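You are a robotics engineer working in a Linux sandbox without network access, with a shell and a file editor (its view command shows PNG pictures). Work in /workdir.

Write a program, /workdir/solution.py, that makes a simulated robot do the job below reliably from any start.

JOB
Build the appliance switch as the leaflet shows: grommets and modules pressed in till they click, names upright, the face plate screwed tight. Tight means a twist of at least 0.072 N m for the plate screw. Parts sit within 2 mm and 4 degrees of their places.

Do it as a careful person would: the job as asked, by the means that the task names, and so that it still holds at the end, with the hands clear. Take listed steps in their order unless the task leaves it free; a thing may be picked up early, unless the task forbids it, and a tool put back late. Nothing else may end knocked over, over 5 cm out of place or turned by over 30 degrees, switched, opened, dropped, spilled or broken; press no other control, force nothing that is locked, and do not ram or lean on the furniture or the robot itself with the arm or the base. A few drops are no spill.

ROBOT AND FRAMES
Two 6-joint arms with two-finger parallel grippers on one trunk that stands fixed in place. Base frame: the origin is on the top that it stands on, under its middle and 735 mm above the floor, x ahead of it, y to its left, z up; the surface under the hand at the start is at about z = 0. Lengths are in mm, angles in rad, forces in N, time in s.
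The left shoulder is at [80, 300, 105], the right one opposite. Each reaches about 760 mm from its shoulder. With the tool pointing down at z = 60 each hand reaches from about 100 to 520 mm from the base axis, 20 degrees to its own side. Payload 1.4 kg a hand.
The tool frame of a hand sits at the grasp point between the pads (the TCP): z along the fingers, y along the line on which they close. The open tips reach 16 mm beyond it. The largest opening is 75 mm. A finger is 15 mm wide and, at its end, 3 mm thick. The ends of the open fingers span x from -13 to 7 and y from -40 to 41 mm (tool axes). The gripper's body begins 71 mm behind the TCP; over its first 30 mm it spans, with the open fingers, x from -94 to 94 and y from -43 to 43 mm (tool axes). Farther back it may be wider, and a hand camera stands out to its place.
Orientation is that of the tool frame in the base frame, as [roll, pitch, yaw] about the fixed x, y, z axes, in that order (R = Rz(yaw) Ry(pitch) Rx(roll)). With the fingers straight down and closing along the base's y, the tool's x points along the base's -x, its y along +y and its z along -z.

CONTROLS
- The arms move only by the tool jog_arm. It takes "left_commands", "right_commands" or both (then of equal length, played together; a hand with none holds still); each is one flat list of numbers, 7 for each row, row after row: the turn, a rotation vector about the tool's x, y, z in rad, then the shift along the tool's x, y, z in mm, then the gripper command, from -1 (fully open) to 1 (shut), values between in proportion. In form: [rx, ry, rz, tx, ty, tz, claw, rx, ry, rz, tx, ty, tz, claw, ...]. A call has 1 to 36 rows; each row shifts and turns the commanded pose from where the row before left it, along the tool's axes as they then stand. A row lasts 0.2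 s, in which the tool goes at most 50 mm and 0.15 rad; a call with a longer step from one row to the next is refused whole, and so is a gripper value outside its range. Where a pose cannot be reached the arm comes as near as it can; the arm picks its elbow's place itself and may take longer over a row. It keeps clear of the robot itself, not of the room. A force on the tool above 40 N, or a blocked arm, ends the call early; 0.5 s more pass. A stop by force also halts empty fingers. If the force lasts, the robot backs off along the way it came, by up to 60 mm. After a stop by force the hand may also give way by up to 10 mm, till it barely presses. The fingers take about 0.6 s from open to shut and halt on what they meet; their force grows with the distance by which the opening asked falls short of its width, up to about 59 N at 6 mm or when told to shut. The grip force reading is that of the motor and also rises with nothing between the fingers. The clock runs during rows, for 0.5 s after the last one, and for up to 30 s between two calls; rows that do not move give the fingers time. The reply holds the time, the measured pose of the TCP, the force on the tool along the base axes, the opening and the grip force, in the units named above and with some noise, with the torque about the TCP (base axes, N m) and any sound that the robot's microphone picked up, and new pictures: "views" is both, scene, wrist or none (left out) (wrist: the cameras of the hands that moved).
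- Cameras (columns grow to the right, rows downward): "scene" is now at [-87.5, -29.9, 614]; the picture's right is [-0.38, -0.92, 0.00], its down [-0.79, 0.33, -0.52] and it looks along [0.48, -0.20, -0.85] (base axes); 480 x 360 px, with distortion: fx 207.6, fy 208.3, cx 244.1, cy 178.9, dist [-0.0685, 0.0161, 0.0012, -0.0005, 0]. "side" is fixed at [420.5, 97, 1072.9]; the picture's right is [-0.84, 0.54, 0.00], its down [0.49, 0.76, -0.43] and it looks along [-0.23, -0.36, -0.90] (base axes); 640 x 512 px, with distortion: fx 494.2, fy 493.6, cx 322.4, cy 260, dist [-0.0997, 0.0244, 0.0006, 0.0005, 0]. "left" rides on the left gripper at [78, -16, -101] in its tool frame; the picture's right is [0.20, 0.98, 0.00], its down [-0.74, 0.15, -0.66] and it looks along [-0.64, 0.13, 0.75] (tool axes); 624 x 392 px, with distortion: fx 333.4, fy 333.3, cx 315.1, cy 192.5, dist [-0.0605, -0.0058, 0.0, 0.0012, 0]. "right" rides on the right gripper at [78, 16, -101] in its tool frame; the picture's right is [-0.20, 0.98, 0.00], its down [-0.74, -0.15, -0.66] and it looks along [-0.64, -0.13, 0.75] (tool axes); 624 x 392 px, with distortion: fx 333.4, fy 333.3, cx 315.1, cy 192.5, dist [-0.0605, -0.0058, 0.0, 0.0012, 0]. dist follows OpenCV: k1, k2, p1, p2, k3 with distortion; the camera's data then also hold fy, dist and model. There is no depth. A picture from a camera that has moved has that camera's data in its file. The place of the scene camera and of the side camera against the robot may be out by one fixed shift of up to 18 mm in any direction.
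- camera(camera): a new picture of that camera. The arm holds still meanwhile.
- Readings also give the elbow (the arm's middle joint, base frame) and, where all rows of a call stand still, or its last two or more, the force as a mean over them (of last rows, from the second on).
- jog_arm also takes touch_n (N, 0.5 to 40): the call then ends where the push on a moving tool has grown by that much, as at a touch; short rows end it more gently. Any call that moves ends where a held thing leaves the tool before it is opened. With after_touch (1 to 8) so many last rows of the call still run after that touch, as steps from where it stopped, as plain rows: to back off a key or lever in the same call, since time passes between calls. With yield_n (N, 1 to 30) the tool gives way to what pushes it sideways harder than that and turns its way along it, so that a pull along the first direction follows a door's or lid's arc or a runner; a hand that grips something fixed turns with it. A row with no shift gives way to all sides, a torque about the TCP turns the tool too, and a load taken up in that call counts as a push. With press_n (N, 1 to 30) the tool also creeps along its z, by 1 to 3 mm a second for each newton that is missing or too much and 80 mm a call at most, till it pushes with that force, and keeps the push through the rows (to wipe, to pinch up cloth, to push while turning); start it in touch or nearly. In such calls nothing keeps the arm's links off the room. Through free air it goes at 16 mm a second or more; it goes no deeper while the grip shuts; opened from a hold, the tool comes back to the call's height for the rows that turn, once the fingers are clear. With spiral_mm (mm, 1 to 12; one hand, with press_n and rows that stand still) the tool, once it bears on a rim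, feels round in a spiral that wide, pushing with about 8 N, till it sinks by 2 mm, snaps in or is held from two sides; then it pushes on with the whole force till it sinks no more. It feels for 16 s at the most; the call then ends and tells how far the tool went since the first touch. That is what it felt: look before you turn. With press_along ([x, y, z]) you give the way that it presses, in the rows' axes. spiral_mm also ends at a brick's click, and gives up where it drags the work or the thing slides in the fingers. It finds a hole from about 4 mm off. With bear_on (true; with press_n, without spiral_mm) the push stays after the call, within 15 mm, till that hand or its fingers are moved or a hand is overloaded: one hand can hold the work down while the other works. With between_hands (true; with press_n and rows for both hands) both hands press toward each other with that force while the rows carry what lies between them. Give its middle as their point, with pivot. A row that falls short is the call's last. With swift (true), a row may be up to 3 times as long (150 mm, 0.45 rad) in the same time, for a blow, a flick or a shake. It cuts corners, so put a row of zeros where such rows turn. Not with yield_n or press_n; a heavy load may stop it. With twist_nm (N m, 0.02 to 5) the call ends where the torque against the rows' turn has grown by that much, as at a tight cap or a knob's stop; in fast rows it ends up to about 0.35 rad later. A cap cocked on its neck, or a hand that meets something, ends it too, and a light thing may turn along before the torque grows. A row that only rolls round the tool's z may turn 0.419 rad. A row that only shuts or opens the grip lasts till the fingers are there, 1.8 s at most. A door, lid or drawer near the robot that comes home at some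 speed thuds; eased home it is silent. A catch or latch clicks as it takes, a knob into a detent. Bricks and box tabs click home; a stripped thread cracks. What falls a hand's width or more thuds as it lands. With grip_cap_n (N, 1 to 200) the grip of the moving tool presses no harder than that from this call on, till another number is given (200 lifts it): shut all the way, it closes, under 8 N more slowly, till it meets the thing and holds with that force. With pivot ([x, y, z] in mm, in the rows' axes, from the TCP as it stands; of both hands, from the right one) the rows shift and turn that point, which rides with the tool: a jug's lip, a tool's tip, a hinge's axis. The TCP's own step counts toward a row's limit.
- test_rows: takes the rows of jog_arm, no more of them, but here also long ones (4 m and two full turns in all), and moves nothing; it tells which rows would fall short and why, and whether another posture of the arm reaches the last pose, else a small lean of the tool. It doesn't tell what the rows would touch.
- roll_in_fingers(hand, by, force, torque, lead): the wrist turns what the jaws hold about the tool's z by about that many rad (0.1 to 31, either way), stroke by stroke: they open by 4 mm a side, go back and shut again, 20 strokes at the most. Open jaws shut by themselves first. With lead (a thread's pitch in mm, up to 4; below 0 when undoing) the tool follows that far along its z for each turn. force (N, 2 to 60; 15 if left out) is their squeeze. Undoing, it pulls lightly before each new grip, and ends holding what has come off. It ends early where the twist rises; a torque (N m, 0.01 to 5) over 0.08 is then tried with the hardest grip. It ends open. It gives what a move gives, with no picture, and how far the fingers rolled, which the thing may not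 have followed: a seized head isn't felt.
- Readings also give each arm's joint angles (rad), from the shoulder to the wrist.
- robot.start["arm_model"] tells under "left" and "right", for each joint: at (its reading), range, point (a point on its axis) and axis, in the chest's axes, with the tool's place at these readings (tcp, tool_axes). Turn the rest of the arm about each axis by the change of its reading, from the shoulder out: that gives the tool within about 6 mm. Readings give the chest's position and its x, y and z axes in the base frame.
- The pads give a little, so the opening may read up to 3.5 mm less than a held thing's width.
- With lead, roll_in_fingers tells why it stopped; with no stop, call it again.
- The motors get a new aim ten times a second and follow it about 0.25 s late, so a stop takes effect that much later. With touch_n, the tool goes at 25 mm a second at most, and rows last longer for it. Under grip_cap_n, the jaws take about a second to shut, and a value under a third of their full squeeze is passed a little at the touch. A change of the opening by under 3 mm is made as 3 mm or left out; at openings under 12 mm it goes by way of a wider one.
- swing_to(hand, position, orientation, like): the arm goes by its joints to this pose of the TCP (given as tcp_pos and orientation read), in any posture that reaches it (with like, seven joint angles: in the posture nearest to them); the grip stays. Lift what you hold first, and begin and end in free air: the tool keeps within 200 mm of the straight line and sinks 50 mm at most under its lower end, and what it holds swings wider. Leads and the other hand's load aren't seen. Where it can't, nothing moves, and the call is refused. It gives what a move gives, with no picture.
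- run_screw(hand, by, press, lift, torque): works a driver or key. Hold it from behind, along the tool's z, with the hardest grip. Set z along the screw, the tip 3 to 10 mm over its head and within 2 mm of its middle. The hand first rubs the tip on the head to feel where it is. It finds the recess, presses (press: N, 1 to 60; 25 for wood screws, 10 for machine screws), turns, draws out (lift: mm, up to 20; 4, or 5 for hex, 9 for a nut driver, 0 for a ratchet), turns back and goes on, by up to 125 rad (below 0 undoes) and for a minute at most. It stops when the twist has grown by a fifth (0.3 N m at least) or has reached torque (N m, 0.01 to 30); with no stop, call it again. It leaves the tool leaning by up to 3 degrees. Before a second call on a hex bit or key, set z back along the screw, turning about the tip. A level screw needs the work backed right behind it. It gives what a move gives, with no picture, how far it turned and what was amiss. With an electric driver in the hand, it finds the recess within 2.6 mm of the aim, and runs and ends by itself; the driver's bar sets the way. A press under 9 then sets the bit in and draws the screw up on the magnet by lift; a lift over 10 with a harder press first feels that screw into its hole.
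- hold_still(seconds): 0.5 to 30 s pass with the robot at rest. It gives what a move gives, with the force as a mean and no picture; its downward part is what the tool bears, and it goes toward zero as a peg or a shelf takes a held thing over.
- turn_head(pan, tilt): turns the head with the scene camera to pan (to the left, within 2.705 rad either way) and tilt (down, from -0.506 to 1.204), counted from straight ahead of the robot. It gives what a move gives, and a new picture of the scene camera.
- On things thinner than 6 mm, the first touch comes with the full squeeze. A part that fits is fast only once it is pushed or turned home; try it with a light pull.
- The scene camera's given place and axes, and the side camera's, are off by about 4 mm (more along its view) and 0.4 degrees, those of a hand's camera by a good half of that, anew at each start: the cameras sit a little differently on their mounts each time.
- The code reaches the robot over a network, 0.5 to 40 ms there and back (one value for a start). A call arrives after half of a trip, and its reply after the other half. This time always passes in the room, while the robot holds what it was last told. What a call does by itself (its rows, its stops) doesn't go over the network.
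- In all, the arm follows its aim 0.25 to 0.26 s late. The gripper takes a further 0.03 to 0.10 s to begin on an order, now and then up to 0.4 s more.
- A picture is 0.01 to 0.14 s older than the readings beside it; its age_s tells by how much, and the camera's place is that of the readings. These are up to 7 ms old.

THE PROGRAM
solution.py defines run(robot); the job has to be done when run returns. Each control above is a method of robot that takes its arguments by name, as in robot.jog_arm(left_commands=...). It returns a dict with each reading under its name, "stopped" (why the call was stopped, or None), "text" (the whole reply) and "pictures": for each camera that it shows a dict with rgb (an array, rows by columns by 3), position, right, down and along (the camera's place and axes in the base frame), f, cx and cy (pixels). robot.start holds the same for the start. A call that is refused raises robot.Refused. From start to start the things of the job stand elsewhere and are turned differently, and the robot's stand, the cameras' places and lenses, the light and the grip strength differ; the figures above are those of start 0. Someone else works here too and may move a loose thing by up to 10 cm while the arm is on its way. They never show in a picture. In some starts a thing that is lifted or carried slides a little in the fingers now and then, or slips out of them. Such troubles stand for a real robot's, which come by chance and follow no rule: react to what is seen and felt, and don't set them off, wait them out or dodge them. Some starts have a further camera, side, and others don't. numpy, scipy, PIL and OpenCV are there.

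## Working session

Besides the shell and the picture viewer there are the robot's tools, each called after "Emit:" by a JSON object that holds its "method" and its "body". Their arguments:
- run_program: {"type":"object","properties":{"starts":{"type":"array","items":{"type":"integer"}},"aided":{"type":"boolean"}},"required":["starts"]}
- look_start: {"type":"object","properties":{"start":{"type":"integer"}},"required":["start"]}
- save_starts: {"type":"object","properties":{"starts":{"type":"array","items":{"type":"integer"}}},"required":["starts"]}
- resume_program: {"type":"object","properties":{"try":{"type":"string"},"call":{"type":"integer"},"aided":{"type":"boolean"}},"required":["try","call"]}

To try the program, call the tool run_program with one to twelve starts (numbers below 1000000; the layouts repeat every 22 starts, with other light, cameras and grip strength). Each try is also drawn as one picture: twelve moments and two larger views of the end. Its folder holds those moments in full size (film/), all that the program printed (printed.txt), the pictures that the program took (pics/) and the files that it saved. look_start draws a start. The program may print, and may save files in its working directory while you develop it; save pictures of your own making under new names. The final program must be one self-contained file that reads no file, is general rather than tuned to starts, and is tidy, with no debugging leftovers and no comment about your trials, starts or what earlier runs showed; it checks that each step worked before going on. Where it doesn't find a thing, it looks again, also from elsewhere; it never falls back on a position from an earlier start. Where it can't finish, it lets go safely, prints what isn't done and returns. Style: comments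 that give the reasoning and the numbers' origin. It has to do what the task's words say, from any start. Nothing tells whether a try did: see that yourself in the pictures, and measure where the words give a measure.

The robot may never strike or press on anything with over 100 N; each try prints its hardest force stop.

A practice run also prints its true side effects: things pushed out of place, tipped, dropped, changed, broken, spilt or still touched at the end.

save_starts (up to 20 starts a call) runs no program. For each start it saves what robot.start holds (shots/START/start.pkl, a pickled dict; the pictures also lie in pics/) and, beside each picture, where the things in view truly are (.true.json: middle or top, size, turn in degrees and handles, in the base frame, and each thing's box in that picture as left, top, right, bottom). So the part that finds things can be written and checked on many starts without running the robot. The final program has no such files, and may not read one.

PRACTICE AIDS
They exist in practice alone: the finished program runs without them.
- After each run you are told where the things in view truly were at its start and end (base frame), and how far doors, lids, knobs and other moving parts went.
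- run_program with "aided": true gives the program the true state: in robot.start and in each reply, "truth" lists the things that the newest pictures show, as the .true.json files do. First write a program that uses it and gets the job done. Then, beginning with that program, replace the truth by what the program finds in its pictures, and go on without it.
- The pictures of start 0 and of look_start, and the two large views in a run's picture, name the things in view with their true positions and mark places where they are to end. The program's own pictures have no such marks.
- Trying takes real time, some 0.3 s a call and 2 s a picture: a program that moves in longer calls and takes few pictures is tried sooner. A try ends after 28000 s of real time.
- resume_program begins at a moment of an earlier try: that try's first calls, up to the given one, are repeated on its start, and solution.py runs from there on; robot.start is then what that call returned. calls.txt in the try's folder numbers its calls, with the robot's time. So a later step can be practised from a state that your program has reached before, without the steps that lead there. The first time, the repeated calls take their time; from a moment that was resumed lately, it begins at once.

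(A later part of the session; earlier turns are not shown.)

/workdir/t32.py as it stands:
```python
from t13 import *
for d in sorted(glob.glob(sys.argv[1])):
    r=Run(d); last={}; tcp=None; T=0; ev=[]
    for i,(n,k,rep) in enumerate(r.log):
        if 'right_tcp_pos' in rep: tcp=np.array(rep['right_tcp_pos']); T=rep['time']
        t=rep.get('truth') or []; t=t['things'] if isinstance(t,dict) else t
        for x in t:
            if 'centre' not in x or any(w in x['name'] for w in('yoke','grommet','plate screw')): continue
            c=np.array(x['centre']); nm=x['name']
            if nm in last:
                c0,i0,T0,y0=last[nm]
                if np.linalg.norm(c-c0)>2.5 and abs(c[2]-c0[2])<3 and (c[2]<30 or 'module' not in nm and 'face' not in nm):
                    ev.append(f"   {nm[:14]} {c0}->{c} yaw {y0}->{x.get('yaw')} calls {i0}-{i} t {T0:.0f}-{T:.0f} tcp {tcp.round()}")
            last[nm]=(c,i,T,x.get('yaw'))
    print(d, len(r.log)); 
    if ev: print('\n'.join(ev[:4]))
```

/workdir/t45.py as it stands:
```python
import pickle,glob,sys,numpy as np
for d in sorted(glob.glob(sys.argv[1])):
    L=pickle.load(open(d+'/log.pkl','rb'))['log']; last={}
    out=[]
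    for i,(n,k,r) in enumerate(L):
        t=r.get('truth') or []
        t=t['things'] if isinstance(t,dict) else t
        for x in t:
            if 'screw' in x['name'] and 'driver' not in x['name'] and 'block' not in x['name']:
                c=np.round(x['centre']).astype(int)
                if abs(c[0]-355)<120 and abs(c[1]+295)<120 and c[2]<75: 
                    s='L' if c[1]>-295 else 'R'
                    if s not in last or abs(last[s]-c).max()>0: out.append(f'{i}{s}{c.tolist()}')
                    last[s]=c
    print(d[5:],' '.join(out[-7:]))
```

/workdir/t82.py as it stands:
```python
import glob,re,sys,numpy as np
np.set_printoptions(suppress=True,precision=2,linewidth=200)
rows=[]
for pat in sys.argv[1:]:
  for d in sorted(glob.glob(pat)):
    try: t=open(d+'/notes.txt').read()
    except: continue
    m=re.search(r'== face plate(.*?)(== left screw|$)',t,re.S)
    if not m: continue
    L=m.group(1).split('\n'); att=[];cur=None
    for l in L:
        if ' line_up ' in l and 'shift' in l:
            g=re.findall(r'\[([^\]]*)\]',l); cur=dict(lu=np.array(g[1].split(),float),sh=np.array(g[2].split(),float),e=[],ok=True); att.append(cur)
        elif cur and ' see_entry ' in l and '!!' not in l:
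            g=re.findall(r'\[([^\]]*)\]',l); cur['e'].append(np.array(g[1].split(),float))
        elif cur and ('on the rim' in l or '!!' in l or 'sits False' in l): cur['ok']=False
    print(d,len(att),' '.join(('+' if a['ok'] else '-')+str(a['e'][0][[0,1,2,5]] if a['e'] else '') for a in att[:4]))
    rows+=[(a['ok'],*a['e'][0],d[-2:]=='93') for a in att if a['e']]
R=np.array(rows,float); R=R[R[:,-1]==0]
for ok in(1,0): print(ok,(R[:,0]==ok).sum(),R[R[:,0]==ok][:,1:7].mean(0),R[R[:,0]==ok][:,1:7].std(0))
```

Emit:
{"method": "run_program", "body": {"starts": [96,97,98,99,100,101,102,103,104,105,106,107], "aided": true}}

```text
start 96: the program ran to its end; ended at 1947 s after 959 calls; force stops 0; side effects: none; picture: runs/039_start96/film.png
truly, at the start (base frame, mm): grid yoke middle [214.0, -59.0, 22.0], turned -98.0 degrees; grid yoke middle [291.0, -69.0, 22.0], turned -98.0 degrees; face plate middle [417.0, -86.0, 22.0], turned -98.0 degrees; cable grommet middle [408.0, -469.0, 8.0], turned -92.0 degrees; cable grommet middle [408.0, -520.0, 8.0], turned -114.0 degrees; oven switch module middle [342.0, -519.0, 17.0], turned -84.0 degrees; hob switch module middle [252.0, -569.0, 17.0], turned -63.0 degrees; hood switch module middle [353.0, -667.0, 17.0], turned -121.0 degrees; boiling tap switch module middle [159.0, -365.0, 17.0], turned -84.0 degrees; fridge switch module middle [143.0, -602.0, 17.0], turned -75.0 degrees; freezer switch module middle [399.0, -580.0, 17.0], turned -96.0 degrees; dishwasher switch module middle [179.0, -505.0, 17.0], turned -68.0 degrees; wine cooler switch module middle [297.0, -466.0, 17.0], turned -111.0 degrees; plate screw middle [475.0, -546.0, 21.0], turned -72.0 degrees; leg socket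 middle [356.0, 243.0, 28.0], turned -90.0 degrees; levelling foot middle [465.0, 243.0, 21.0], turned -90.0 degrees
truly, at the end (base frame, mm): grid yoke middle [321.0, -294.0, 52.0], turned -90.0 degrees; grid yoke middle [385.0, -295.0, 52.0], turned -90.0 degrees; face plate middle [352.0, -295.0, 64.0], turned -90.0 degrees; cable grommet middle [365.0, -266.0, 23.0], turned -153.0 degrees; cable grommet middle [365.0, -322.0, 23.0], turned 15.0 degrees; oven switch module middle [384.0, -254.0, 56.0], turned -90.0 degrees; hob switch module middle [385.0, -281.0, 56.0], turned -90.0 degrees; hood switch module middle [385.0, -308.0, 56.0], turned -90.0 degrees; boiling tap switch module middle [385.0, -335.0, 56.0], turned -90.0 degrees; fridge switch module middle [321.0, -254.0, 56.0], turned -90.0 degrees; freezer switch module middle [321.0, -281.0, 56.0], turned -90.0 degrees; dishwasher switch module middle [321.0, -308.0, 56.0], turned -90.0 degrees; wine cooler switch module middle [321.0, -335.0, 56.0], turned -91.0 degrees; leg socket middle [356.0, 243.0, 28.0], turned -90.0 degrees; levelling foot middle [465.0, 243.0, 21.0], turned -90.0 degrees; socket block middle [310.0, 243.0, 9.0], turned -90.0 degrees
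truly, parts that move: way bar (green end pushed in: it drives in; red: o slides from -5 (shut) to 5 (open) mm: 5 at the start, 5 to 5 on the way, 5 at the end
right grommet: the grommet is not where it was seen
The switch is built.

start 97: the program ran to its end; ended at 2280 s after 1135 calls; force stops 0; side effects: none; picture: runs/039_start97/film.png
truly, at the start (base frame, mm): grid yoke middle [187.0, -91.0, 22.0], turned -85.0 degrees; grid yoke middle [265.0, -85.0, 22.0], turned -85.0 degrees; face plate middle [392.0, -75.0, 22.0], turned -85.0 degrees; cable grommet middle [398.0, -441.0, 8.0], turned -86.0 degrees; cable grommet middle [385.0, -495.0, 8.0], turned -86.0 degrees; oven switch module middle [328.0, -517.0, 17.0], turned -104.0 degrees; hob switch module middle [182.0, -582.0, 17.0], turned -113.0 degrees; hood switch module middle [306.0, -639.0, 17.0], turned -106.0 degrees; boiling tap switch module middle [141.0, -389.0, 17.0], turned -84.0 degrees; fridge switch module middle [225.0, -637.0, 17.0], turned -122.0 degrees; freezer switch module middle [295.0, -584.0, 17.0], turned -61.0 degrees; dishwasher switch module middle [176.0, -463.0, 17.0], turned -112.0 degrees; wine cooler switch module middle [278.0, -462.0, 17.0], turned -85.0 degrees; leg socket middle [356.0, 243.0, 28.0], turned -90.0 degrees; levelling foot middle [465.0, 243.0, 21.0], turned -90.0 degrees; socket block middle [310.0, 243.0, 9.0], turned -90.0 degrees
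truly, at the end (base frame, mm): grid yoke middle [318.0, -293.0, 52.0], turned -92.0 degrees; grid yoke middle [382.0, -294.0, 52.0], turned -92.0 degrees; face plate middle [350.0, -294.0, 64.0], turned -92.0 degrees; cable grommet middle [363.0, -266.0, 23.0], turned -147.0 degrees; cable grommet middle [362.0, -322.0, 23.0], turned 34.0 degrees; oven switch module middle [384.0, -254.0, 56.0], turned -92.0 degrees; hob switch module middle [383.0, -281.0, 56.0], turned -92.0 degrees; hood switch module middle [382.0, -308.0, 56.0], turned -92.0 degrees; boiling tap switch module middle [381.0, -335.0, 56.0], turned -92.0 degrees; fridge switch module middle [319.0, -252.0, 56.0], turned -92.0 degrees; freezer switch module middle [318.0, -279.0, 56.0], turned -92.0 degrees; dishwasher switch module middle [318.0, -306.0, 55.0], turned -92.0 degrees; wine cooler switch module middle [317.0, -333.0, 56.0], turned -92.0 degrees; leg socket middle [356.0, 243.0, 28.0], turned -90.0 degrees; levelling foot middle [465.0, 243.0, 21.0], turned -90.0 degrees; socket block middle [310.0, 243.0, 9.0], turned -90.0 degrees
truly, parts that move: way bar (green end pushed in: it drives in; red: o slides from -5 (shut) to 5 (open) mm: 5 at the start, 5 to 5 on the way, 5 at the end; electric cross screwdriver shaft turns from 0 (shut) to 360 (open) degrees: 0 at the start, 0 to 0 on the way, 0 at the end
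freezer module: the module is not where it was seen
face plate: it keeps standing on the rim
face plate: it keeps standing on the rim
face plate: stopped in row 7 (right hand): the held thing left the tool; the commanded pose is now the measured one
face plate: it keeps standing on the rim
face plate: stopped in row 17 (right hand): the held thing left the tool; the commanded pose is now the measured one
right screw: the hand has been pushed off the screw
The switch is built.

start 98: the program ran to its end; ended at 2020 s after 983 calls; force stops 0; side effects: none; picture: runs/039_start98/film.png
truly, at the start (base frame, mm): grid yoke middle [169.0, -83.0, 22.0], turned -87.0 degrees; grid yoke middle [247.0, -79.0, 22.0], turned -87.0 degrees; face plate middle [374.0, -73.0, 22.0], turned -87.0 degrees; cable grommet middle [388.0, -456.0, 8.0], turned -105.0 degrees; cable grommet middle [389.0, -528.0, 8.0], turned -102.0 degrees; oven switch module middle [298.0, -515.0, 17.0], turned -58.0 degrees; hob switch module middle [169.0, -540.0, 17.0], turned -110.0 degrees; hood switch module middle [338.0, -675.0, 17.0], turned -103.0 degrees; boiling tap switch module middle [185.0, -420.0, 17.0], turned -109.0 degrees; fridge switch module middle [237.0, -579.0, 17.0], turned -121.0 degrees; freezer switch module middle [357.0, -604.0, 17.0], turned -73.0 degrees; dishwasher switch module middle [227.0, -484.0, 17.0], turned -88.0 degrees; wine cooler switch module middle [306.0, -442.0, 17.0], turned -89.0 degrees; leg socket middle [356.0, 243.0, 28.0], turned -90.0 degrees; levelling foot middle [465.0, 243.0, 21.0], turned -90.0 degrees; socket block middle [310.0, 243.0, 9.0], turned -90.0 degrees
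truly, at the end (base frame, mm): grid yoke middle [321.0, -294.0, 52.0], turned -90.0 degrees; grid yoke middle [385.0, -293.0, 52.0], turned -90.0 degrees; face plate middle [353.0, -294.0, 64.0], turned -90.0 degrees; cable grommet middle [365.0, -266.0, 23.0], turned -165.0 degrees; cable grommet middle [365.0, -322.0, 23.0], turned 17.0 degrees; oven switch module middle [385.0, -253.0, 55.0], turned -90.0 degrees; hob switch module middle [385.0, -280.0, 56.0], turned -90.0 degrees; hood switch module middle [385.0, -307.0, 55.0], turned -90.0 degrees; boiling tap switch module middle [385.0, -334.0, 55.0], turned -90.0 degrees; fridge switch module middle [321.0, -253.0, 55.0], turned -90.0 degrees; freezer switch module middle [321.0, -280.0, 56.0], turned -90.0 degrees; dishwasher switch module middle [321.0, -307.0, 56.0], turned -91.0 degrees; wine cooler switch module middle [322.0, -334.0, 56.0], turned -90.0 degrees; leg socket middle [356.0, 243.0, 28.0], turned -90.0 degrees; levelling foot middle [465.0, 243.0, 21.0], turned -90.0 degrees; socket block middle [310.0, 243.0, 9.0], turned -90.0 degrees
The switch is built.

start 99: the program ran to its end; ended at 1884 s after 933 calls; force stops 0; side effects: none; picture: runs/039_start99/film.png
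truly, at the start (base frame, mm): grid yoke middle [187.0, -98.0, 22.0], turned -90.0 degrees; grid yoke middle [265.0, -99.0, 22.0], turned -90.0 degrees; face plate middle [392.0, -100.0, 22.0], turned -90.0 degrees; cable grommet middle [352.0, -447.0, 8.0], turned -85.0 degrees; cable grommet middle [392.0, -528.0, 8.0], turned -83.0 degrees; oven switch module middle [307.0, -511.0, 17.0], turned -77.0 degrees; hob switch module middle [256.0, -575.0, 17.0], turned -85.0 degrees; hood switch module middle [393.0, -592.0, 17.0], turned -103.0 degrees; boiling tap switch module middle [182.0, -467.0, 17.0], turned -78.0 degrees; fridge switch module middle [208.0, -647.0, 17.0], turned -94.0 degrees; freezer switch module middle [335.0, -571.0, 17.0], turned -101.0 degrees; dishwasher switch module middle [220.0, -517.0, 17.0], turned -80.0 degrees; wine cooler switch module middle [272.0, -445.0, 17.0], turned -82.0 degrees; leg socket middle [356.0, 243.0, 28.0], turned -90.0 degrees; levelling foot middle [465.0, 243.0, 21.0], turned -90.0 degrees; socket block middle [310.0, 243.0, 9.0], turned -90.0 degrees
truly, at the end (base frame, mm): grid yoke middle [321.0, -294.0, 52.0], turned -90.0 degrees; grid yoke middle [385.0, -294.0, 52.0], turned -90.0 degrees; face plate middle [353.0, -294.0, 64.0], turned -90.0 degrees; cable grommet middle [365.0, -266.0, 23.0], turned -144.0 degrees; cable grommet middle [365.0, -322.0, 23.0], turned 38.0 degrees; oven switch module middle [384.0, -253.0, 56.0], turned -90.0 degrees; hob switch module middle [385.0, -280.0, 56.0], turned -90.0 degrees; hood switch module middle [385.0, -307.0, 56.0], turned -90.0 degrees; boiling tap switch module middle [385.0, -334.0, 56.0], turned -91.0 degrees; fridge switch module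 middle [320.0, -253.0, 55.0], turned -91.0 degrees; freezer switch module middle [320.0, -280.0, 55.0], turned -90.0 degrees; dishwasher switch module middle [321.0, -307.0, 56.0], turned -90.0 degrees; wine cooler switch module middle [321.0, -334.0, 55.0], turned -91.0 degrees; leg socket middle [356.0, 243.0, 28.0], turned -90.0 degrees; levelling foot middle [465.0, 243.0, 21.0], turned -90.0 degrees; socket block middle [310.0, 243.0, 9.0], turned -90.0 degrees
truly, parts that move: way bar (green end pushed in: it drives in; red: o slides from -5 (shut) to 5 (open) mm: 5 at the start, 5 to 5 on the way, 5 at the end
The switch is built.

start 100: the program ran to its end; ended at 2737 s after 1360 calls; force stops 0; side effects: none; picture: runs/039_start100/film.png
truly, at the start (base frame, mm): grid yoke middle [228.0, -92.0, 22.0], turned -89.0 degrees; grid yoke middle [306.0, -90.0, 22.0], turned -89.0 degrees; face plate middle [433.0, -87.0, 22.0], turned -89.0 degrees; cable grommet middle [398.0, -465.0, 8.0], turned -94.0 degrees; cable grommet middle [395.0, -511.0, 8.0], turned -94.0 degrees; oven switch module middle [198.0, -372.0, 17.0], turned -93.0 degrees; hob switch module middle [127.0, -530.0, 17.0], turned -81.0 degrees; hood switch module middle [354.0, -639.0, 17.0], turned -70.0 degrees; boiling tap switch module middle [182.0, -450.0, 17.0], turned -62.0 degrees; fridge switch module middle [216.0, -604.0, 17.0], turned -51.0 degrees; freezer switch module middle [337.0, -512.0, 17.0], turned -79.0 degrees; dishwasher switch module middle [292.0, -562.0, 17.0], turned -75.0 degrees; wine cooler switch module middle [311.0, -443.0, 17.0], turned -88.0 degrees; leg socket middle [356.0, 243.0, 28.0], turned -90.0 degrees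; levelling foot middle [465.0, 243.0, 21.0], turned -90.0 degrees; socket block middle [310.0, 243.0, 9.0], turned -90.0 degrees
truly, at the end (base frame, mm): grid yoke middle [322.0, -294.0, 52.0], turned -90.0 degrees; grid yoke middle [386.0, -294.0, 52.0], turned -90.0 degrees; face plate middle [354.0, -294.0, 64.0], turned -90.0 degrees; cable grommet middle [366.0, -266.0, 23.0], turned -154.0 degrees; cable grommet middle [366.0, -322.0, 23.0], turned 113.0 degrees; oven switch module middle [386.0, -254.0, 55.0], turned -90.0 degrees; hob switch module middle [385.0, -281.0, 55.0], turned -90.0 degrees; hood switch module middle [385.0, -308.0, 55.0], turned -90.0 degrees; boiling tap switch module middle [385.0, -335.0, 55.0], turned -90.0 degrees; fridge switch module middle [322.0, -254.0, 55.0], turned -91.0 degrees; freezer switch module middle [322.0, -281.0, 56.0], turned -91.0 degrees; dishwasher switch module middle [322.0, -308.0, 56.0], turned -91.0 degrees; wine cooler switch module middle [322.0, -335.0, 55.0], turned -90.0 degrees; leg socket middle [356.0, 243.0, 28.0], turned -90.0 degrees; levelling foot middle [465.0, 243.0, 21.0], turned -90.0 degrees; socket block middle [310.0, 243.0, 9.0], turned -90.0 degrees
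truly, parts that move: way bar (green end pushed in: it drives in; red: o slides from -5 (shut) to 5 (open) mm: 5 at the start, 5 to 5 on the way, 5 at the end; electric cross screwdriver shaft turns from 0 (shut) to 360 (open) degrees: -0 at the start, -0 to -0 on the way, -0 at the end
right grommet: it is not home yet
face plate: the box is not to be found
face plate: the box is not to be found
face plate: it keeps standing on the rim
face plate: the box is not to be found
face plate: the box is not to be found
face plate: the box is not to be found
face plate: the box is not to be found
face plate: it keeps standing on the rim
The switch is built.

start 101: the program ran to its end; ended at 2330 s after 1123 calls; force stops 0; side effects: none; picture: runs/039_start101/film.png
truly, at the start (base frame, mm): grid yoke middle [162.0, -90.0, 22.0], turned -87.0 degrees; grid yoke middle [240.0, -86.0, 22.0], turned -87.0 degrees; face plate middle [366.0, -81.0, 22.0], turned -87.0 degrees; cable grommet middle [340.0, -466.0, 8.0], turned -124.0 degrees; cable grommet middle [435.0, -510.0, 8.0], turned -122.0 degrees; oven switch module middle [336.0, -518.0, 17.0], turned -82.0 degrees; hob switch module middle [142.0, -519.0, 17.0], turned -64.0 degrees; hood switch module middle [318.0, -637.0, 17.0], turned -78.0 degrees; boiling tap switch module middle [183.0, -373.0, 17.0], turned -88.0 degrees; fridge switch module middle [191.0, -595.0, 17.0], turned -99.0 degrees; freezer switch module middle [294.0, -583.0, 17.0], turned -75.0 degrees; dishwasher switch module middle [279.0, -532.0, 17.0], turned -89.0 degrees; wine cooler switch module middle [254.0, -480.0, 17.0], turned -114.0 degrees; leg socket middle [356.0, 243.0, 28.0], turned -90.0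 degrees; levelling foot middle [465.0, 243.0, 21.0], turned -90.0 degrees; socket block middle [310.0, 243.0, 9.0], turned -90.0 degrees
truly, at the end (base frame, mm): grid yoke middle [321.0, -292.0, 52.0], turned -91.0 degrees; grid yoke middle [385.0, -293.0, 52.0], turned -91.0 degrees; face plate middle [353.0, -292.0, 64.0], turned -91.0 degrees; cable grommet middle [366.0, -264.0, 23.0], turned 175.0 degrees; cable grommet middle [365.0, -320.0, 23.0], turned -33.0 degrees; oven switch module middle [385.0, -252.0, 56.0], turned -91.0 degrees; hob switch module middle [385.0, -279.0, 56.0], turned -91.0 degrees; hood switch module middle [384.0, -306.0, 56.0], turned -91.0 degrees; boiling tap switch module middle [384.0, -333.0, 55.0], turned -91.0 degrees; fridge switch module middle [322.0, -251.0, 56.0], turned -91.0 degrees; freezer switch module middle [321.0, -278.0, 56.0], turned -91.0 degrees; dishwasher switch module middle [321.0, -305.0, 56.0], turned -91.0 degrees; wine cooler switch module middle [321.0, -332.0, 57.0], turned -91.0 degrees; leg socket middle [356.0, 243.0, 28.0], turned -90.0 degrees; levelling foot middle [465.0, 243.0, 21.0], turned -90.0 degrees; socket block middle [310.0, 243.0, 9.0], turned -90.0 degrees
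truly, parts that move: way bar (green end pushed in: it drives in; red: o slides from -5 (shut) to 5 (open) mm: 5 at the start, 5 to 5 on the way, 5 at the end; electric cross screwdriver shaft turns from 0 (shut) to 360 (open) degrees: -0 at the start, -0 to -0 on the way, -0 at the end
hood module: the module is not where it was seen
hood module: the module is not where it was seen
dishes module: the module is not where it was seen
left screw: it keeps standing on the rim
The switch is built.

start 102: the program ran to its end; ended at 1885 s after 939 calls; force stops 0; side effects: none; picture: runs/039_start102/film.png
truly, at the start (base frame, mm): grid yoke middle [105.0, -62.0, 22.0], turned -98.0 degrees; grid yoke middle [182.0, -73.0, 22.0], turned -98.0 degrees; face plate middle [308.0, -92.0, 22.0], turned -98.0 degrees; cable grommet middle [390.0, -455.0, 8.0], turned -90.0 degrees; cable grommet middle [364.0, -508.0, 8.0], turned -81.0 degrees; oven switch module middle [311.0, -504.0, 17.0], turned -98.0 degrees; hob switch module middle [163.0, -523.0, 17.0], turned -67.0 degrees; hood switch module middle [325.0, -630.0, 17.0], turned -70.0 degrees; boiling tap switch module middle [172.0, -332.0, 17.0], turned -84.0 degrees; fridge switch module middle [148.0, -619.0, 17.0], turned -57.0 degrees; freezer switch module middle [246.0, -467.0, 17.0], turned -99.0 degrees; dishwasher switch module middle [186.0, -399.0, 17.0], turned -99.0 degrees; wine cooler switch module middle [328.0, -446.0, 17.0], turned -88.0 degrees; leg socket middle [356.0, 243.0, 28.0], turned -90.0 degrees; levelling foot middle [465.0, 243.0, 21.0], turned -90.0 degrees; socket block middle [310.0, 243.0, 9.0], turned -90.0 degrees
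truly, at the end (base frame, mm): grid yoke middle [322.0, -294.0, 52.0], turned -90.0 degrees; grid yoke middle [385.0, -294.0, 52.0], turned -90.0 degrees; face plate middle [354.0, -294.0, 64.0], turned -89.0 degrees; cable grommet middle [366.0, -266.0, 23.0], turned -160.0 degrees; cable grommet middle [366.0, -322.0, 23.0], turned 9.0 degrees; oven switch module middle [385.0, -254.0, 55.0], turned -90.0 degrees; hob switch module middle [385.0, -281.0, 56.0], turned -90.0 degrees; hood switch module middle [386.0, -308.0, 56.0], turned -90.0 degrees; boiling tap switch module middle [386.0, -335.0, 55.0], turned -90.0 degrees; fridge switch module middle [321.0, -254.0, 56.0], turned -91.0 degrees; freezer switch module middle [322.0, -281.0, 55.0], turned -90.0 degrees; dishwasher switch module middle [322.0, -308.0, 56.0], turned -90.0 degrees; wine cooler switch module middle [322.0, -335.0, 56.0], turned -90.0 degrees; leg socket middle [356.0, 243.0, 28.0], turned -90.0 degrees; levelling foot middle [465.0, 243.0, 21.0], turned -90.0 degrees; socket block middle [310.0, 243.0, 9.0], turned -90.0 degrees
truly, parts that move: way bar (green end pushed in: it drives in; red: o slides from -5 (shut) to 5 (open) mm: 5 at the start, 5 to 5 on the way, 5 at the end; electric cross screwdriver shaft turns from 0 (shut) to 360 (open) degrees: -0 at the start, -0 to -0 on the way, -0 at the end
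left grommet: the grommet is not where it was seen
The switch is built.

start 103: the program ran to its end; ended at 1960 s after 986 calls; force stops 0; side effects: none; picture: runs/039_start103/film.png
truly, at the start (base frame, mm): grid yoke middle [111.0, -110.0, 22.0], turned -84.0 degrees; grid yoke middle [188.0, -102.0, 22.0], turned -84.0 degrees; face plate middle [315.0, -89.0, 22.0], turned -84.0 degrees; cable grommet middle [343.0, -452.0, 8.0], turned -102.0 degrees; cable grommet middle [378.0, -515.0, 8.0], turned -57.0 degrees; oven switch module middle [316.0, -501.0, 17.0], turned -84.0 degrees; hob switch module middle [180.0, -590.0, 17.0], turned -105.0 degrees; hood switch module middle [277.0, -665.0, 17.0], turned -88.0 degrees; boiling tap switch module middle [202.0, -362.0, 17.0], turned -94.0 degrees; fridge switch module middle [113.0, -583.0, 17.0], turned -108.0 degrees; freezer switch module middle [177.0, -486.0, 17.0], turned -90.0 degrees; dishwasher switch module middle [290.0, -557.0, 17.0], turned -111.0 degrees; wine cooler switch module middle [284.0, -443.0, 17.0], turned -93.0 degrees; leg socket middle [356.0, 243.0, 28.0], turned -90.0 degrees; levelling foot middle [465.0, 243.0, 21.0], turned -90.0 degrees; socket block middle [310.0, 243.0, 9.0], turned -90.0 degrees
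truly, at the end (base frame, mm): grid yoke middle [321.0, -294.0, 52.0], turned -90.0 degrees; grid yoke middle [385.0, -294.0, 52.0], turned -90.0 degrees; face plate middle [353.0, -295.0, 64.0], turned -90.0 degrees; cable grommet middle [365.0, -266.0, 23.0], turned -163.0 degrees; cable grommet middle [365.0, -322.0, 23.0], turned 35.0 degrees; oven switch module middle [385.0, -253.0, 55.0], turned -90.0 degrees; hob switch module middle [385.0, -280.0, 56.0], turned -90.0 degrees; hood switch module middle [385.0, -307.0, 56.0], turned -90.0 degrees; boiling tap switch module middle [385.0, -334.0, 55.0], turned -90.0 degrees; fridge switch module middle [322.0, -253.0, 55.0], turned -91.0 degrees; freezer switch module middle [321.0, -280.0, 55.0], turned -91.0 degrees; dishwasher switch module middle [321.0, -307.0, 55.0], turned -90.0 degrees; wine cooler switch module middle [321.0, -334.0, 55.0], turned -90.0 degrees; leg socket middle [356.0, 243.0, 28.0], turned -90.0 degrees; levelling foot middle [465.0, 243.0, 21.0], turned -90.0 degrees; socket block middle [310.0, 243.0, 9.0], turned -90.0 degrees
The switch is built.

start 104: the program ran to its end; ended at 1961 s after 989 calls; force stops 0; side effects: none; picture: runs/039_start104/film.png
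truly, at the start (base frame, mm): grid yoke middle [179.0, -84.0, 22.0], turned -92.0 degrees; grid yoke middle [257.0, -87.0, 22.0], turned -92.0 degrees; face plate middle [384.0, -91.0, 22.0], turned -92.0 degrees; cable grommet middle [386.0, -453.0, 8.0], turned -100.0 degrees; cable grommet middle [390.0, -513.0, 8.0], turned -90.0 degrees; oven switch module middle [295.0, -518.0, 17.0], turned -82.0 degrees; hob switch module middle [177.0, -494.0, 17.0], turned -55.0 degrees; hood switch module middle [197.0, -561.0, 17.0], turned -85.0 degrees; boiling tap switch module middle [186.0, -401.0, 17.0], turned -68.0 degrees; fridge switch module middle [375.0, -611.0, 17.0], turned -79.0 degrees; freezer switch module middle [382.0, -559.0, 17.0], turned -92.0 degrees; dishwasher switch module middle [256.0, -467.0, 17.0], turned -77.0 degrees; wine cooler switch module middle [328.0, -472.0, 17.0], turned -102.0 degrees; leg socket middle [356.0, 243.0, 28.0], turned -90.0 degrees; levelling foot middle [465.0, 243.0, 21.0], turned -90.0 degrees; socket block middle [310.0, 243.0, 9.0], turned -90.0 degrees
truly, at the end (base frame, mm): grid yoke middle [322.0, -294.0, 52.0], turned -90.0 degrees; grid yoke middle [385.0, -294.0, 52.0], turned -90.0 degrees; face plate middle [353.0, -294.0, 64.0], turned -90.0 degrees; cable grommet middle [366.0, -266.0, 23.0], turned -160.0 degrees; cable grommet middle [366.0, -322.0, 23.0], turned -30.0 degrees; oven switch module middle [385.0, -254.0, 56.0], turned -91.0 degrees; hob switch module middle [385.0, -281.0, 56.0], turned -90.0 degrees; hood switch module middle [385.0, -308.0, 56.0], turned -90.0 degrees; boiling tap switch module middle [385.0, -335.0, 56.0], turned -90.0 degrees; fridge switch module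 middle [322.0, -253.0, 56.0], turned -91.0 degrees; freezer switch module middle [322.0, -280.0, 56.0], turned -91.0 degrees; dishwasher switch module middle [322.0, -307.0, 56.0], turned -91.0 degrees; wine cooler switch module middle [322.0, -334.0, 55.0], turned -90.0 degrees; leg socket middle [356.0, 243.0, 28.0], turned -90.0 degrees; levelling foot middle [465.0, 243.0, 21.0], turned -90.0 degrees; socket block middle [310.0, 243.0, 9.0], turned -90.0 degrees
truly, parts that move: electric cross screwdriver shaft turns from 0 (shut) to 360 (open) degrees: -0 at the start, -0 to -0 on the way, -0 at the end; way bar (green end pushed in: it drives in; red: o slides from -5 (shut) to 5 (open) mm: 5 at the start, 5 to 5 on the way, 5 at the end
The switch is built.

start 105: the program ran to its end; ended at 2052 s after 996 calls; force stops 0; side effects: none; picture: runs/039_start105/film.png
truly, at the start (base frame, mm): grid yoke middle [152.0, -59.0, 22.0], turned -100.0 degrees; grid yoke middle [229.0, -72.0, 22.0], turned -100.0 degrees; face plate middle [354.0, -93.0, 22.0], turned -100.0 degrees; cable grommet middle [290.0, -454.0, 8.0], turned -89.0 degrees; cable grommet middle [366.0, -451.0, 8.0], turned -103.0 degrees; oven switch module middle [297.0, -510.0, 17.0], turned -106.0 degrees; hob switch module middle [190.0, -555.0, 17.0], turned -92.0 degrees; hood switch module middle [402.0, -612.0, 17.0], turned -88.0 degrees; boiling tap switch module middle [183.0, -369.0, 17.0], turned -100.0 degrees; fridge switch module middle [160.0, -615.0, 17.0], turned -125.0 degrees; freezer switch module middle [412.0, -562.0, 17.0], turned -55.0 degrees; dishwasher switch module middle [184.0, -479.0, 17.0], turned -88.0 degrees; wine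 cooler switch module middle [201.0, -420.0, 17.0], turned -89.0 degrees; plate screw middle [500.0, -505.0, 21.0], turned -109.0 degrees; leg socket middle [356.0, 243.0, 28.0], turned -90.0 degrees; levelling foot middle [465.0, 243.0, 21.0], turned -90.0 degrees
truly, at the end (base frame, mm): grid yoke middle [322.0, -294.0, 52.0], turned -90.0 degrees; grid yoke middle [386.0, -294.0, 52.0], turned -90.0 degrees; face plate middle [354.0, -293.0, 64.0], turned -90.0 degrees; cable grommet middle [366.0, -322.0, 23.0], turned 32.0 degrees; cable grommet middle [366.0, -266.0, 23.0], turned -163.0 degrees; oven switch module middle [386.0, -253.0, 56.0], turned -90.0 degrees; hob switch module middle [386.0, -280.0, 56.0], turned -90.0 degrees; hood switch module middle [386.0, -307.0, 56.0], turned -90.0 degrees; boiling tap switch module middle [386.0, -334.0, 56.0], turned -90.0 degrees; fridge switch module middle [322.0, -253.0, 56.0], turned -90.0 degrees; freezer switch module middle [322.0, -280.0, 56.0], turned -91.0 degrees; dishwasher switch module middle [322.0, -307.0, 56.0], turned -91.0 degrees; wine cooler switch module middle [322.0, -334.0, 56.0], turned -90.0 degrees; leg socket middle [356.0, 243.0, 28.0], turned -90.0 degrees; levelling foot middle [465.0, 243.0, 21.0], turned -90.0 degrees; socket block middle [310.0, 243.0, 9.0], turned -90.0 degrees
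truly, parts that move: way bar (green end pushed in: it drives in; red: o slides from -5 (shut) to 5 (open) mm: 5 at the start, 5 to 5 on the way, 5 at the end; electric cross screwdriver shaft turns from 0 (shut) to 360 (open) degrees: -0 at the start, -0 to -0 on the way, -0 at the end
hood module: a pose on the way is out of reach
dishes module: from close by, the module has another colour
dishes module: the module is not where it was seen
The switch is built.

start 106: the program ran to its end; ended at 2057 s after 1160 calls; force stops 0; side effects: none; picture: runs/039_start106/film.png
truly, at the start (base frame, mm): grid yoke middle [191.0, -99.0, 22.0], turned -91.0 degrees; grid yoke middle [269.0, -100.0, 22.0], turned -91.0 degrees; face plate middle [396.0, -102.0, 22.0], turned -91.0 degrees; cable grommet middle [385.0, -457.0, 8.0], turned -93.0 degrees; cable grommet middle [399.0, -515.0, 8.0], turned -61.0 degrees; oven switch module middle [334.0, -508.0, 17.0], turned -105.0 degrees; hob switch module middle [178.0, -585.0, 17.0], turned -53.0 degrees; hood switch module middle [411.0, -567.0, 17.0], turned -98.0 degrees; boiling tap switch module middle [160.0, -353.0, 17.0], turned -103.0 degrees; fridge switch module middle [253.0, -623.0, 17.0], turned -80.0 degrees; freezer switch module middle [400.0, -612.0, 17.0], turned -97.0 degrees; dishwasher switch module middle [196.0, -409.0, 17.0], turned -119.0 degrees; wine cooler switch module middle [290.0, -456.0, 17.0], turned -69.0 degrees; plate screw middle [458.0, -495.0, 21.0], turned -96.0 degrees; leg socket middle [356.0, 243.0, 28.0], turned -90.0 degrees; levelling foot middle [465.0, 243.0, 21.0], turned -90.0 degrees
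truly, at the end (base frame, mm): grid yoke middle [320.0, -294.0, 52.0], turned -90.0 degrees; grid yoke middle [384.0, -294.0, 52.0], turned -89.0 degrees; face plate middle [352.0, -295.0, 64.0], turned -90.0 degrees; cable grommet middle [364.0, -266.0, 23.0], turned -152.0 degrees; cable grommet middle [364.0, -322.0, 23.0], turned 59.0 degrees; oven switch module middle [384.0, -253.0, 56.0], turned -90.0 degrees; hob switch module middle [384.0, -280.0, 56.0], turned -90.0 degrees; hood switch module middle [384.0, -307.0, 56.0], turned -90.0 degrees; boiling tap switch module middle [385.0, -334.0, 56.0], turned -90.0 degrees; fridge switch module middle [320.0, -254.0, 56.0], turned -90.0 degrees; freezer switch module middle [320.0, -281.0, 56.0], turned -90.0 degrees; dishwasher switch module middle [320.0, -308.0, 56.0], turned -91.0 degrees; wine cooler switch module middle [320.0, -335.0, 56.0], turned -90.0 degrees; leg socket middle [356.0, 243.0, 28.0], turned -90.0 degrees; levelling foot middle [465.0, 243.0, 21.0], turned -90.0 degrees; socket block middle [310.0, 243.0, 9.0], turned -90.0 degrees
truly, parts that move: way bar (green end pushed in: it drives in; red: o slides from -5 (shut) to 5 (open) mm: 5 at the start, 5 to 5 on the way, 5 at the end; electric cross screwdriver shaft turns from 0 (shut) to 360 (open) degrees: -0 at the start, -0 to -0 on the way, -0 at the end
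face plate: it keeps standing on the rim
right screw: the fingers shut to 0.0 mm, which is no screw's head
The switch is built.

start 107: the program ran to its end; ended at 2075 s after 1028 calls; force stops 0; side effects: none; picture: runs/039_start107/film.png
truly, at the start (base frame, mm): grid yoke middle [182.0, -102.0, 22.0], turned -90.0 degrees; grid yoke middle [260.0, -102.0, 22.0], turned -90.0 degrees; face plate middle [387.0, -103.0, 22.0], turned -90.0 degrees; cable grommet middle [354.0, -448.0, 8.0], turned -115.0 degrees; cable grommet middle [384.0, -521.0, 8.0], turned -107.0 degrees; oven switch module middle [296.0, -503.0, 17.0], turned -90.0 degrees; hob switch module middle [134.0, -477.0, 17.0], turned -61.0 degrees; hood switch module middle [319.0, -669.0, 17.0], turned -72.0 degrees; boiling tap switch module middle [181.0, -356.0, 17.0], turned -62.0 degrees; fridge switch module middle [197.0, -620.0, 17.0], turned -92.0 degrees; freezer switch module middle [364.0, -597.0, 17.0], turned -55.0 degrees; dishwasher switch module middle [299.0, -581.0, 17.0], turned -74.0 degrees; wine cooler switch module middle [225.0, -445.0, 17.0], turned -124.0 degrees; leg socket middle [356.0, 243.0, 28.0], turned -90.0 degrees; levelling foot middle [465.0, 243.0, 21.0], turned -90.0 degrees; socket block middle [310.0, 243.0, 9.0], turned -90.0 degrees
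truly, at the end (base frame, mm): grid yoke middle [321.0, -293.0, 52.0], turned -90.0 degrees; grid yoke middle [385.0, -293.0, 52.0], turned -90.0 degrees; face plate middle [353.0, -293.0, 64.0], turned -90.0 degrees; cable grommet middle [365.0, -265.0, 23.0], turned -174.0 degrees; cable grommet middle [365.0, -321.0, 23.0], turned 14.0 degrees; oven switch module middle [385.0, -253.0, 56.0], turned -90.0 degrees; hob switch module middle [385.0, -280.0, 56.0], turned -91.0 degrees; hood switch module middle [385.0, -307.0, 56.0], turned -91.0 degrees; boiling tap switch module middle [385.0, -334.0, 56.0], turned -90.0 degrees; fridge switch module middle [321.0, -253.0, 56.0], turned -91.0 degrees; freezer switch module middle [321.0, -280.0, 56.0], turned -91.0 degrees; dishwasher switch module middle [321.0, -307.0, 56.0], turned -91.0 degrees; wine cooler switch module middle [320.0, -334.0, 56.0], turned -90.0 degrees; leg socket middle [356.0, 243.0, 28.0], turned -90.0 degrees; levelling foot middle [465.0, 243.0, 21.0], turned -90.0 degrees; socket block middle [310.0, 243.0, 9.0], turned -90.0 degrees
face plate: it keeps standing on the rim
The switch is built.
```

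```bash
cd /workdir; python3 t45.py 'runs/039*' | cut -c1-250; python3 t82.py 'runs/039*'; python3 t32.py 'runs/039*' | cut -c1-200
```

```text
039_start100 1176R[354, -355, 67] 1212R[354, -355, 66] 1246R[354, -355, 65] 1276R[354, -355, 64] 1290R[354, -354, 64] 1300R[354, -354, 63] 1323R[354, -354, 62]
039_start101 927R[353, -353, 67] 938L[354, -232, 62] 990R[353, -353, 66] 1013R[353, -353, 65] 1044R[353, -353, 64] 1070R[353, -353, 63] 1092R[353, -353, 62]
039_start102 801R[355, -355, 66] 808R[354, -355, 66] 809R[354, -354, 66] 825R[354, -354, 65] 854R[354, -354, 64] 880R[354, -354, 63] 909R[354, -354, 62]
039_start103 843R[354, -354, 66] 881R[354, -354, 65] 904L[353, -234, 62] 905R[354, -354, 64] 928R[354, -354, 63] 954R[354, -354, 62] 970R[353, -354, 62]
039_start104 844R[354, -355, 66] 874R[354, -354, 66] 875R[354, -354, 65] 898R[354, -354, 64] 928R[354, -354, 63] 953R[354, -354, 62] 981R[353, -354, 62]
039_start105 867R[354, -354, 67] 868L[354, -233, 62] 868R[354, -354, 66] 893R[354, -354, 65] 916R[354, -354, 64] 940R[354, -354, 63] 964R[354, -354, 62]
039_start106 1007L[352, -234, 62] 1015R[353, -355, 66] 1023R[353, -354, 65] 1063R[353, -354, 64] 1092R[353, -354, 63] 1119R[353, -354, 62] 1136R[352, -354, 62]
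039_start107 885R[354, -354, 66] 919R[354, -354, 65] 926L[353, -233, 62] 944R[354, -354, 64] 970R[353, -354, 64] 971R[353, -354, 63] 997R[353, -354, 62]
039_start96 812R[354, -355, 66] 818L[353, -234, 62] 839R[354, -355, 65] 864R[353, -355, 65] 865R[353, -355, 64] 890R[353, -355, 63] 914R[353, -355, 62]
039_start97 991R[350, -354, 66] 1017R[350, -354, 65] 1036R[349, -354, 65] 1042R[349, -354, 64] 1063L[352, -234, 62] 1064R[349, -354, 63] 1093R[349, -354, 62]
039_start98 880L[353, -234, 62] 881L[354, -234, 62] 887L[353, -234, 62] 888R[354, -354, 64] 896L[353, -233, 62] 913R[354, -354, 63] 936R[354, -354, 62]
039_start99 779R[354, -354, 66] 804R[354, -354, 65] 828R[354, -354, 64] 858R[354, -354, 63] 883R[354, -354, 62] 919R[353, -354, 62] 925L[353, -233, 62]
runs/039_start100 12 -[-0.2  1.3  1.7 13.9] -[ 0.1  0.1 -0.3  2.4] -[-0.   0.1  0.2 -1.4] -[-2.  -1.4  1.2 14.1]
runs/039_start101 1 +[ 0.1  0.1 -1.8  4.3]
runs/039_start102 2 -[ 0.4 -0.3  0.9 -3.7] +[ 0.2 -0.5 -1.9 -0.9]
runs/039_start103 4 -[ 0.6 -0.   0.7 -4.4] -[ 0.1 -0.2  1.2  3.3] -[-0.1 -0.1  1.2  1.1] +[ 0.  -0.9 -1.6 -2.7]
runs/039_start104 1 +[-0.2 -0.1 -2.5  1. ]
runs/039_start105 1 +[-0.2 -0.1 -2.1  0.2]
runs/039_start106 5 -[-0.4 -0.3  0.7 -2.2] -[ 0.2 -0.1 -0.4  1.2] -[-0.   0.   0.7  1.3] -[-0.2 -1.3  0.4 -4.9]
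runs/039_start107 7 -[ 0.3 -0.8  1.   0.9] -[ 0.3 -0.5  0.5 -2. ] -[-0.1 -0.3 -0.3 -3.8] -[ 0.3 -1.1  0.6 -0.1]
runs/039_start96 1 +[-0.1 -0.3 -1.5 -2.9]
runs/039_start97 13 -[ 0.3 -0.6  0.4  1.1] -[-0.1 -0.5  0.3  2.2] -[-0.3 -0.3 -0.1  0.5] -[ 0.2 -1.2  0.2 -0.4]
runs/039_start98 1 +[-0.1 -0.4 -1.9  1.7]
runs/039_start99 1 +[-0.1 -0.5 -2.6 -2.1]
1 12 [ 0.08 -0.48 -1.76 -4.92  6.53 -0.18] [0.24 0.75 0.7  4.98 4.17 2.91]
0 37 [ 0.06 -0.35  0.45 -3.14  3.57  0.35] [0.63 0.7  0.55 6.5  6.24 4.04]
runs/039_start100 1360
runs/039_start101 1123
   hood switch mo [ 318. -637.   17.]->[ 374. -641.   17.] yaw -78.0->-78.0 calls 236-237 t 405-410 tcp [ 310. -640.   91.]
   hood switch mo [ 374. -641.   17.]->[ 417. -646.   17.] yaw -78.0->-78.0 calls 238-239 t 410-411 tcp [ 310. -639.  106.]
runs/039_start102 939
   hob switch mod [ 163. -523.   17.]->[ 160. -524.   18.] yaw -67.0->-67.0 calls 291-292 t 468-469 tcp [ 151. -541.   42.]
runs/039_start103 986
runs/039_start104 989
runs/039_start105 996
   dishwasher swi [ 184. -479.   17.]->[  85. -479.   17.] yaw -88.0->-91.0 calls 32-33 t 72-78 tcp [ 281. -407.  113.]
runs/039_start106 1160
   boiling tap sw [ 160. -353.   17.]->[ 171. -356.   17.] yaw -103.0->-101.0 calls 328-329 t 314-316 tcp [ 175. -345.   42.]
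runs/039_start107 1028
runs/039_start96 959
runs/039_start97 1135
   switch back bo [ 354. -294.   31.]->[ 351. -294.   31.] yaw -90.0->-91.0 calls 923-924 t 1690-1703 tcp [ 353. -235.   85.]
runs/039_start98 983
runs/039_start99 933
```

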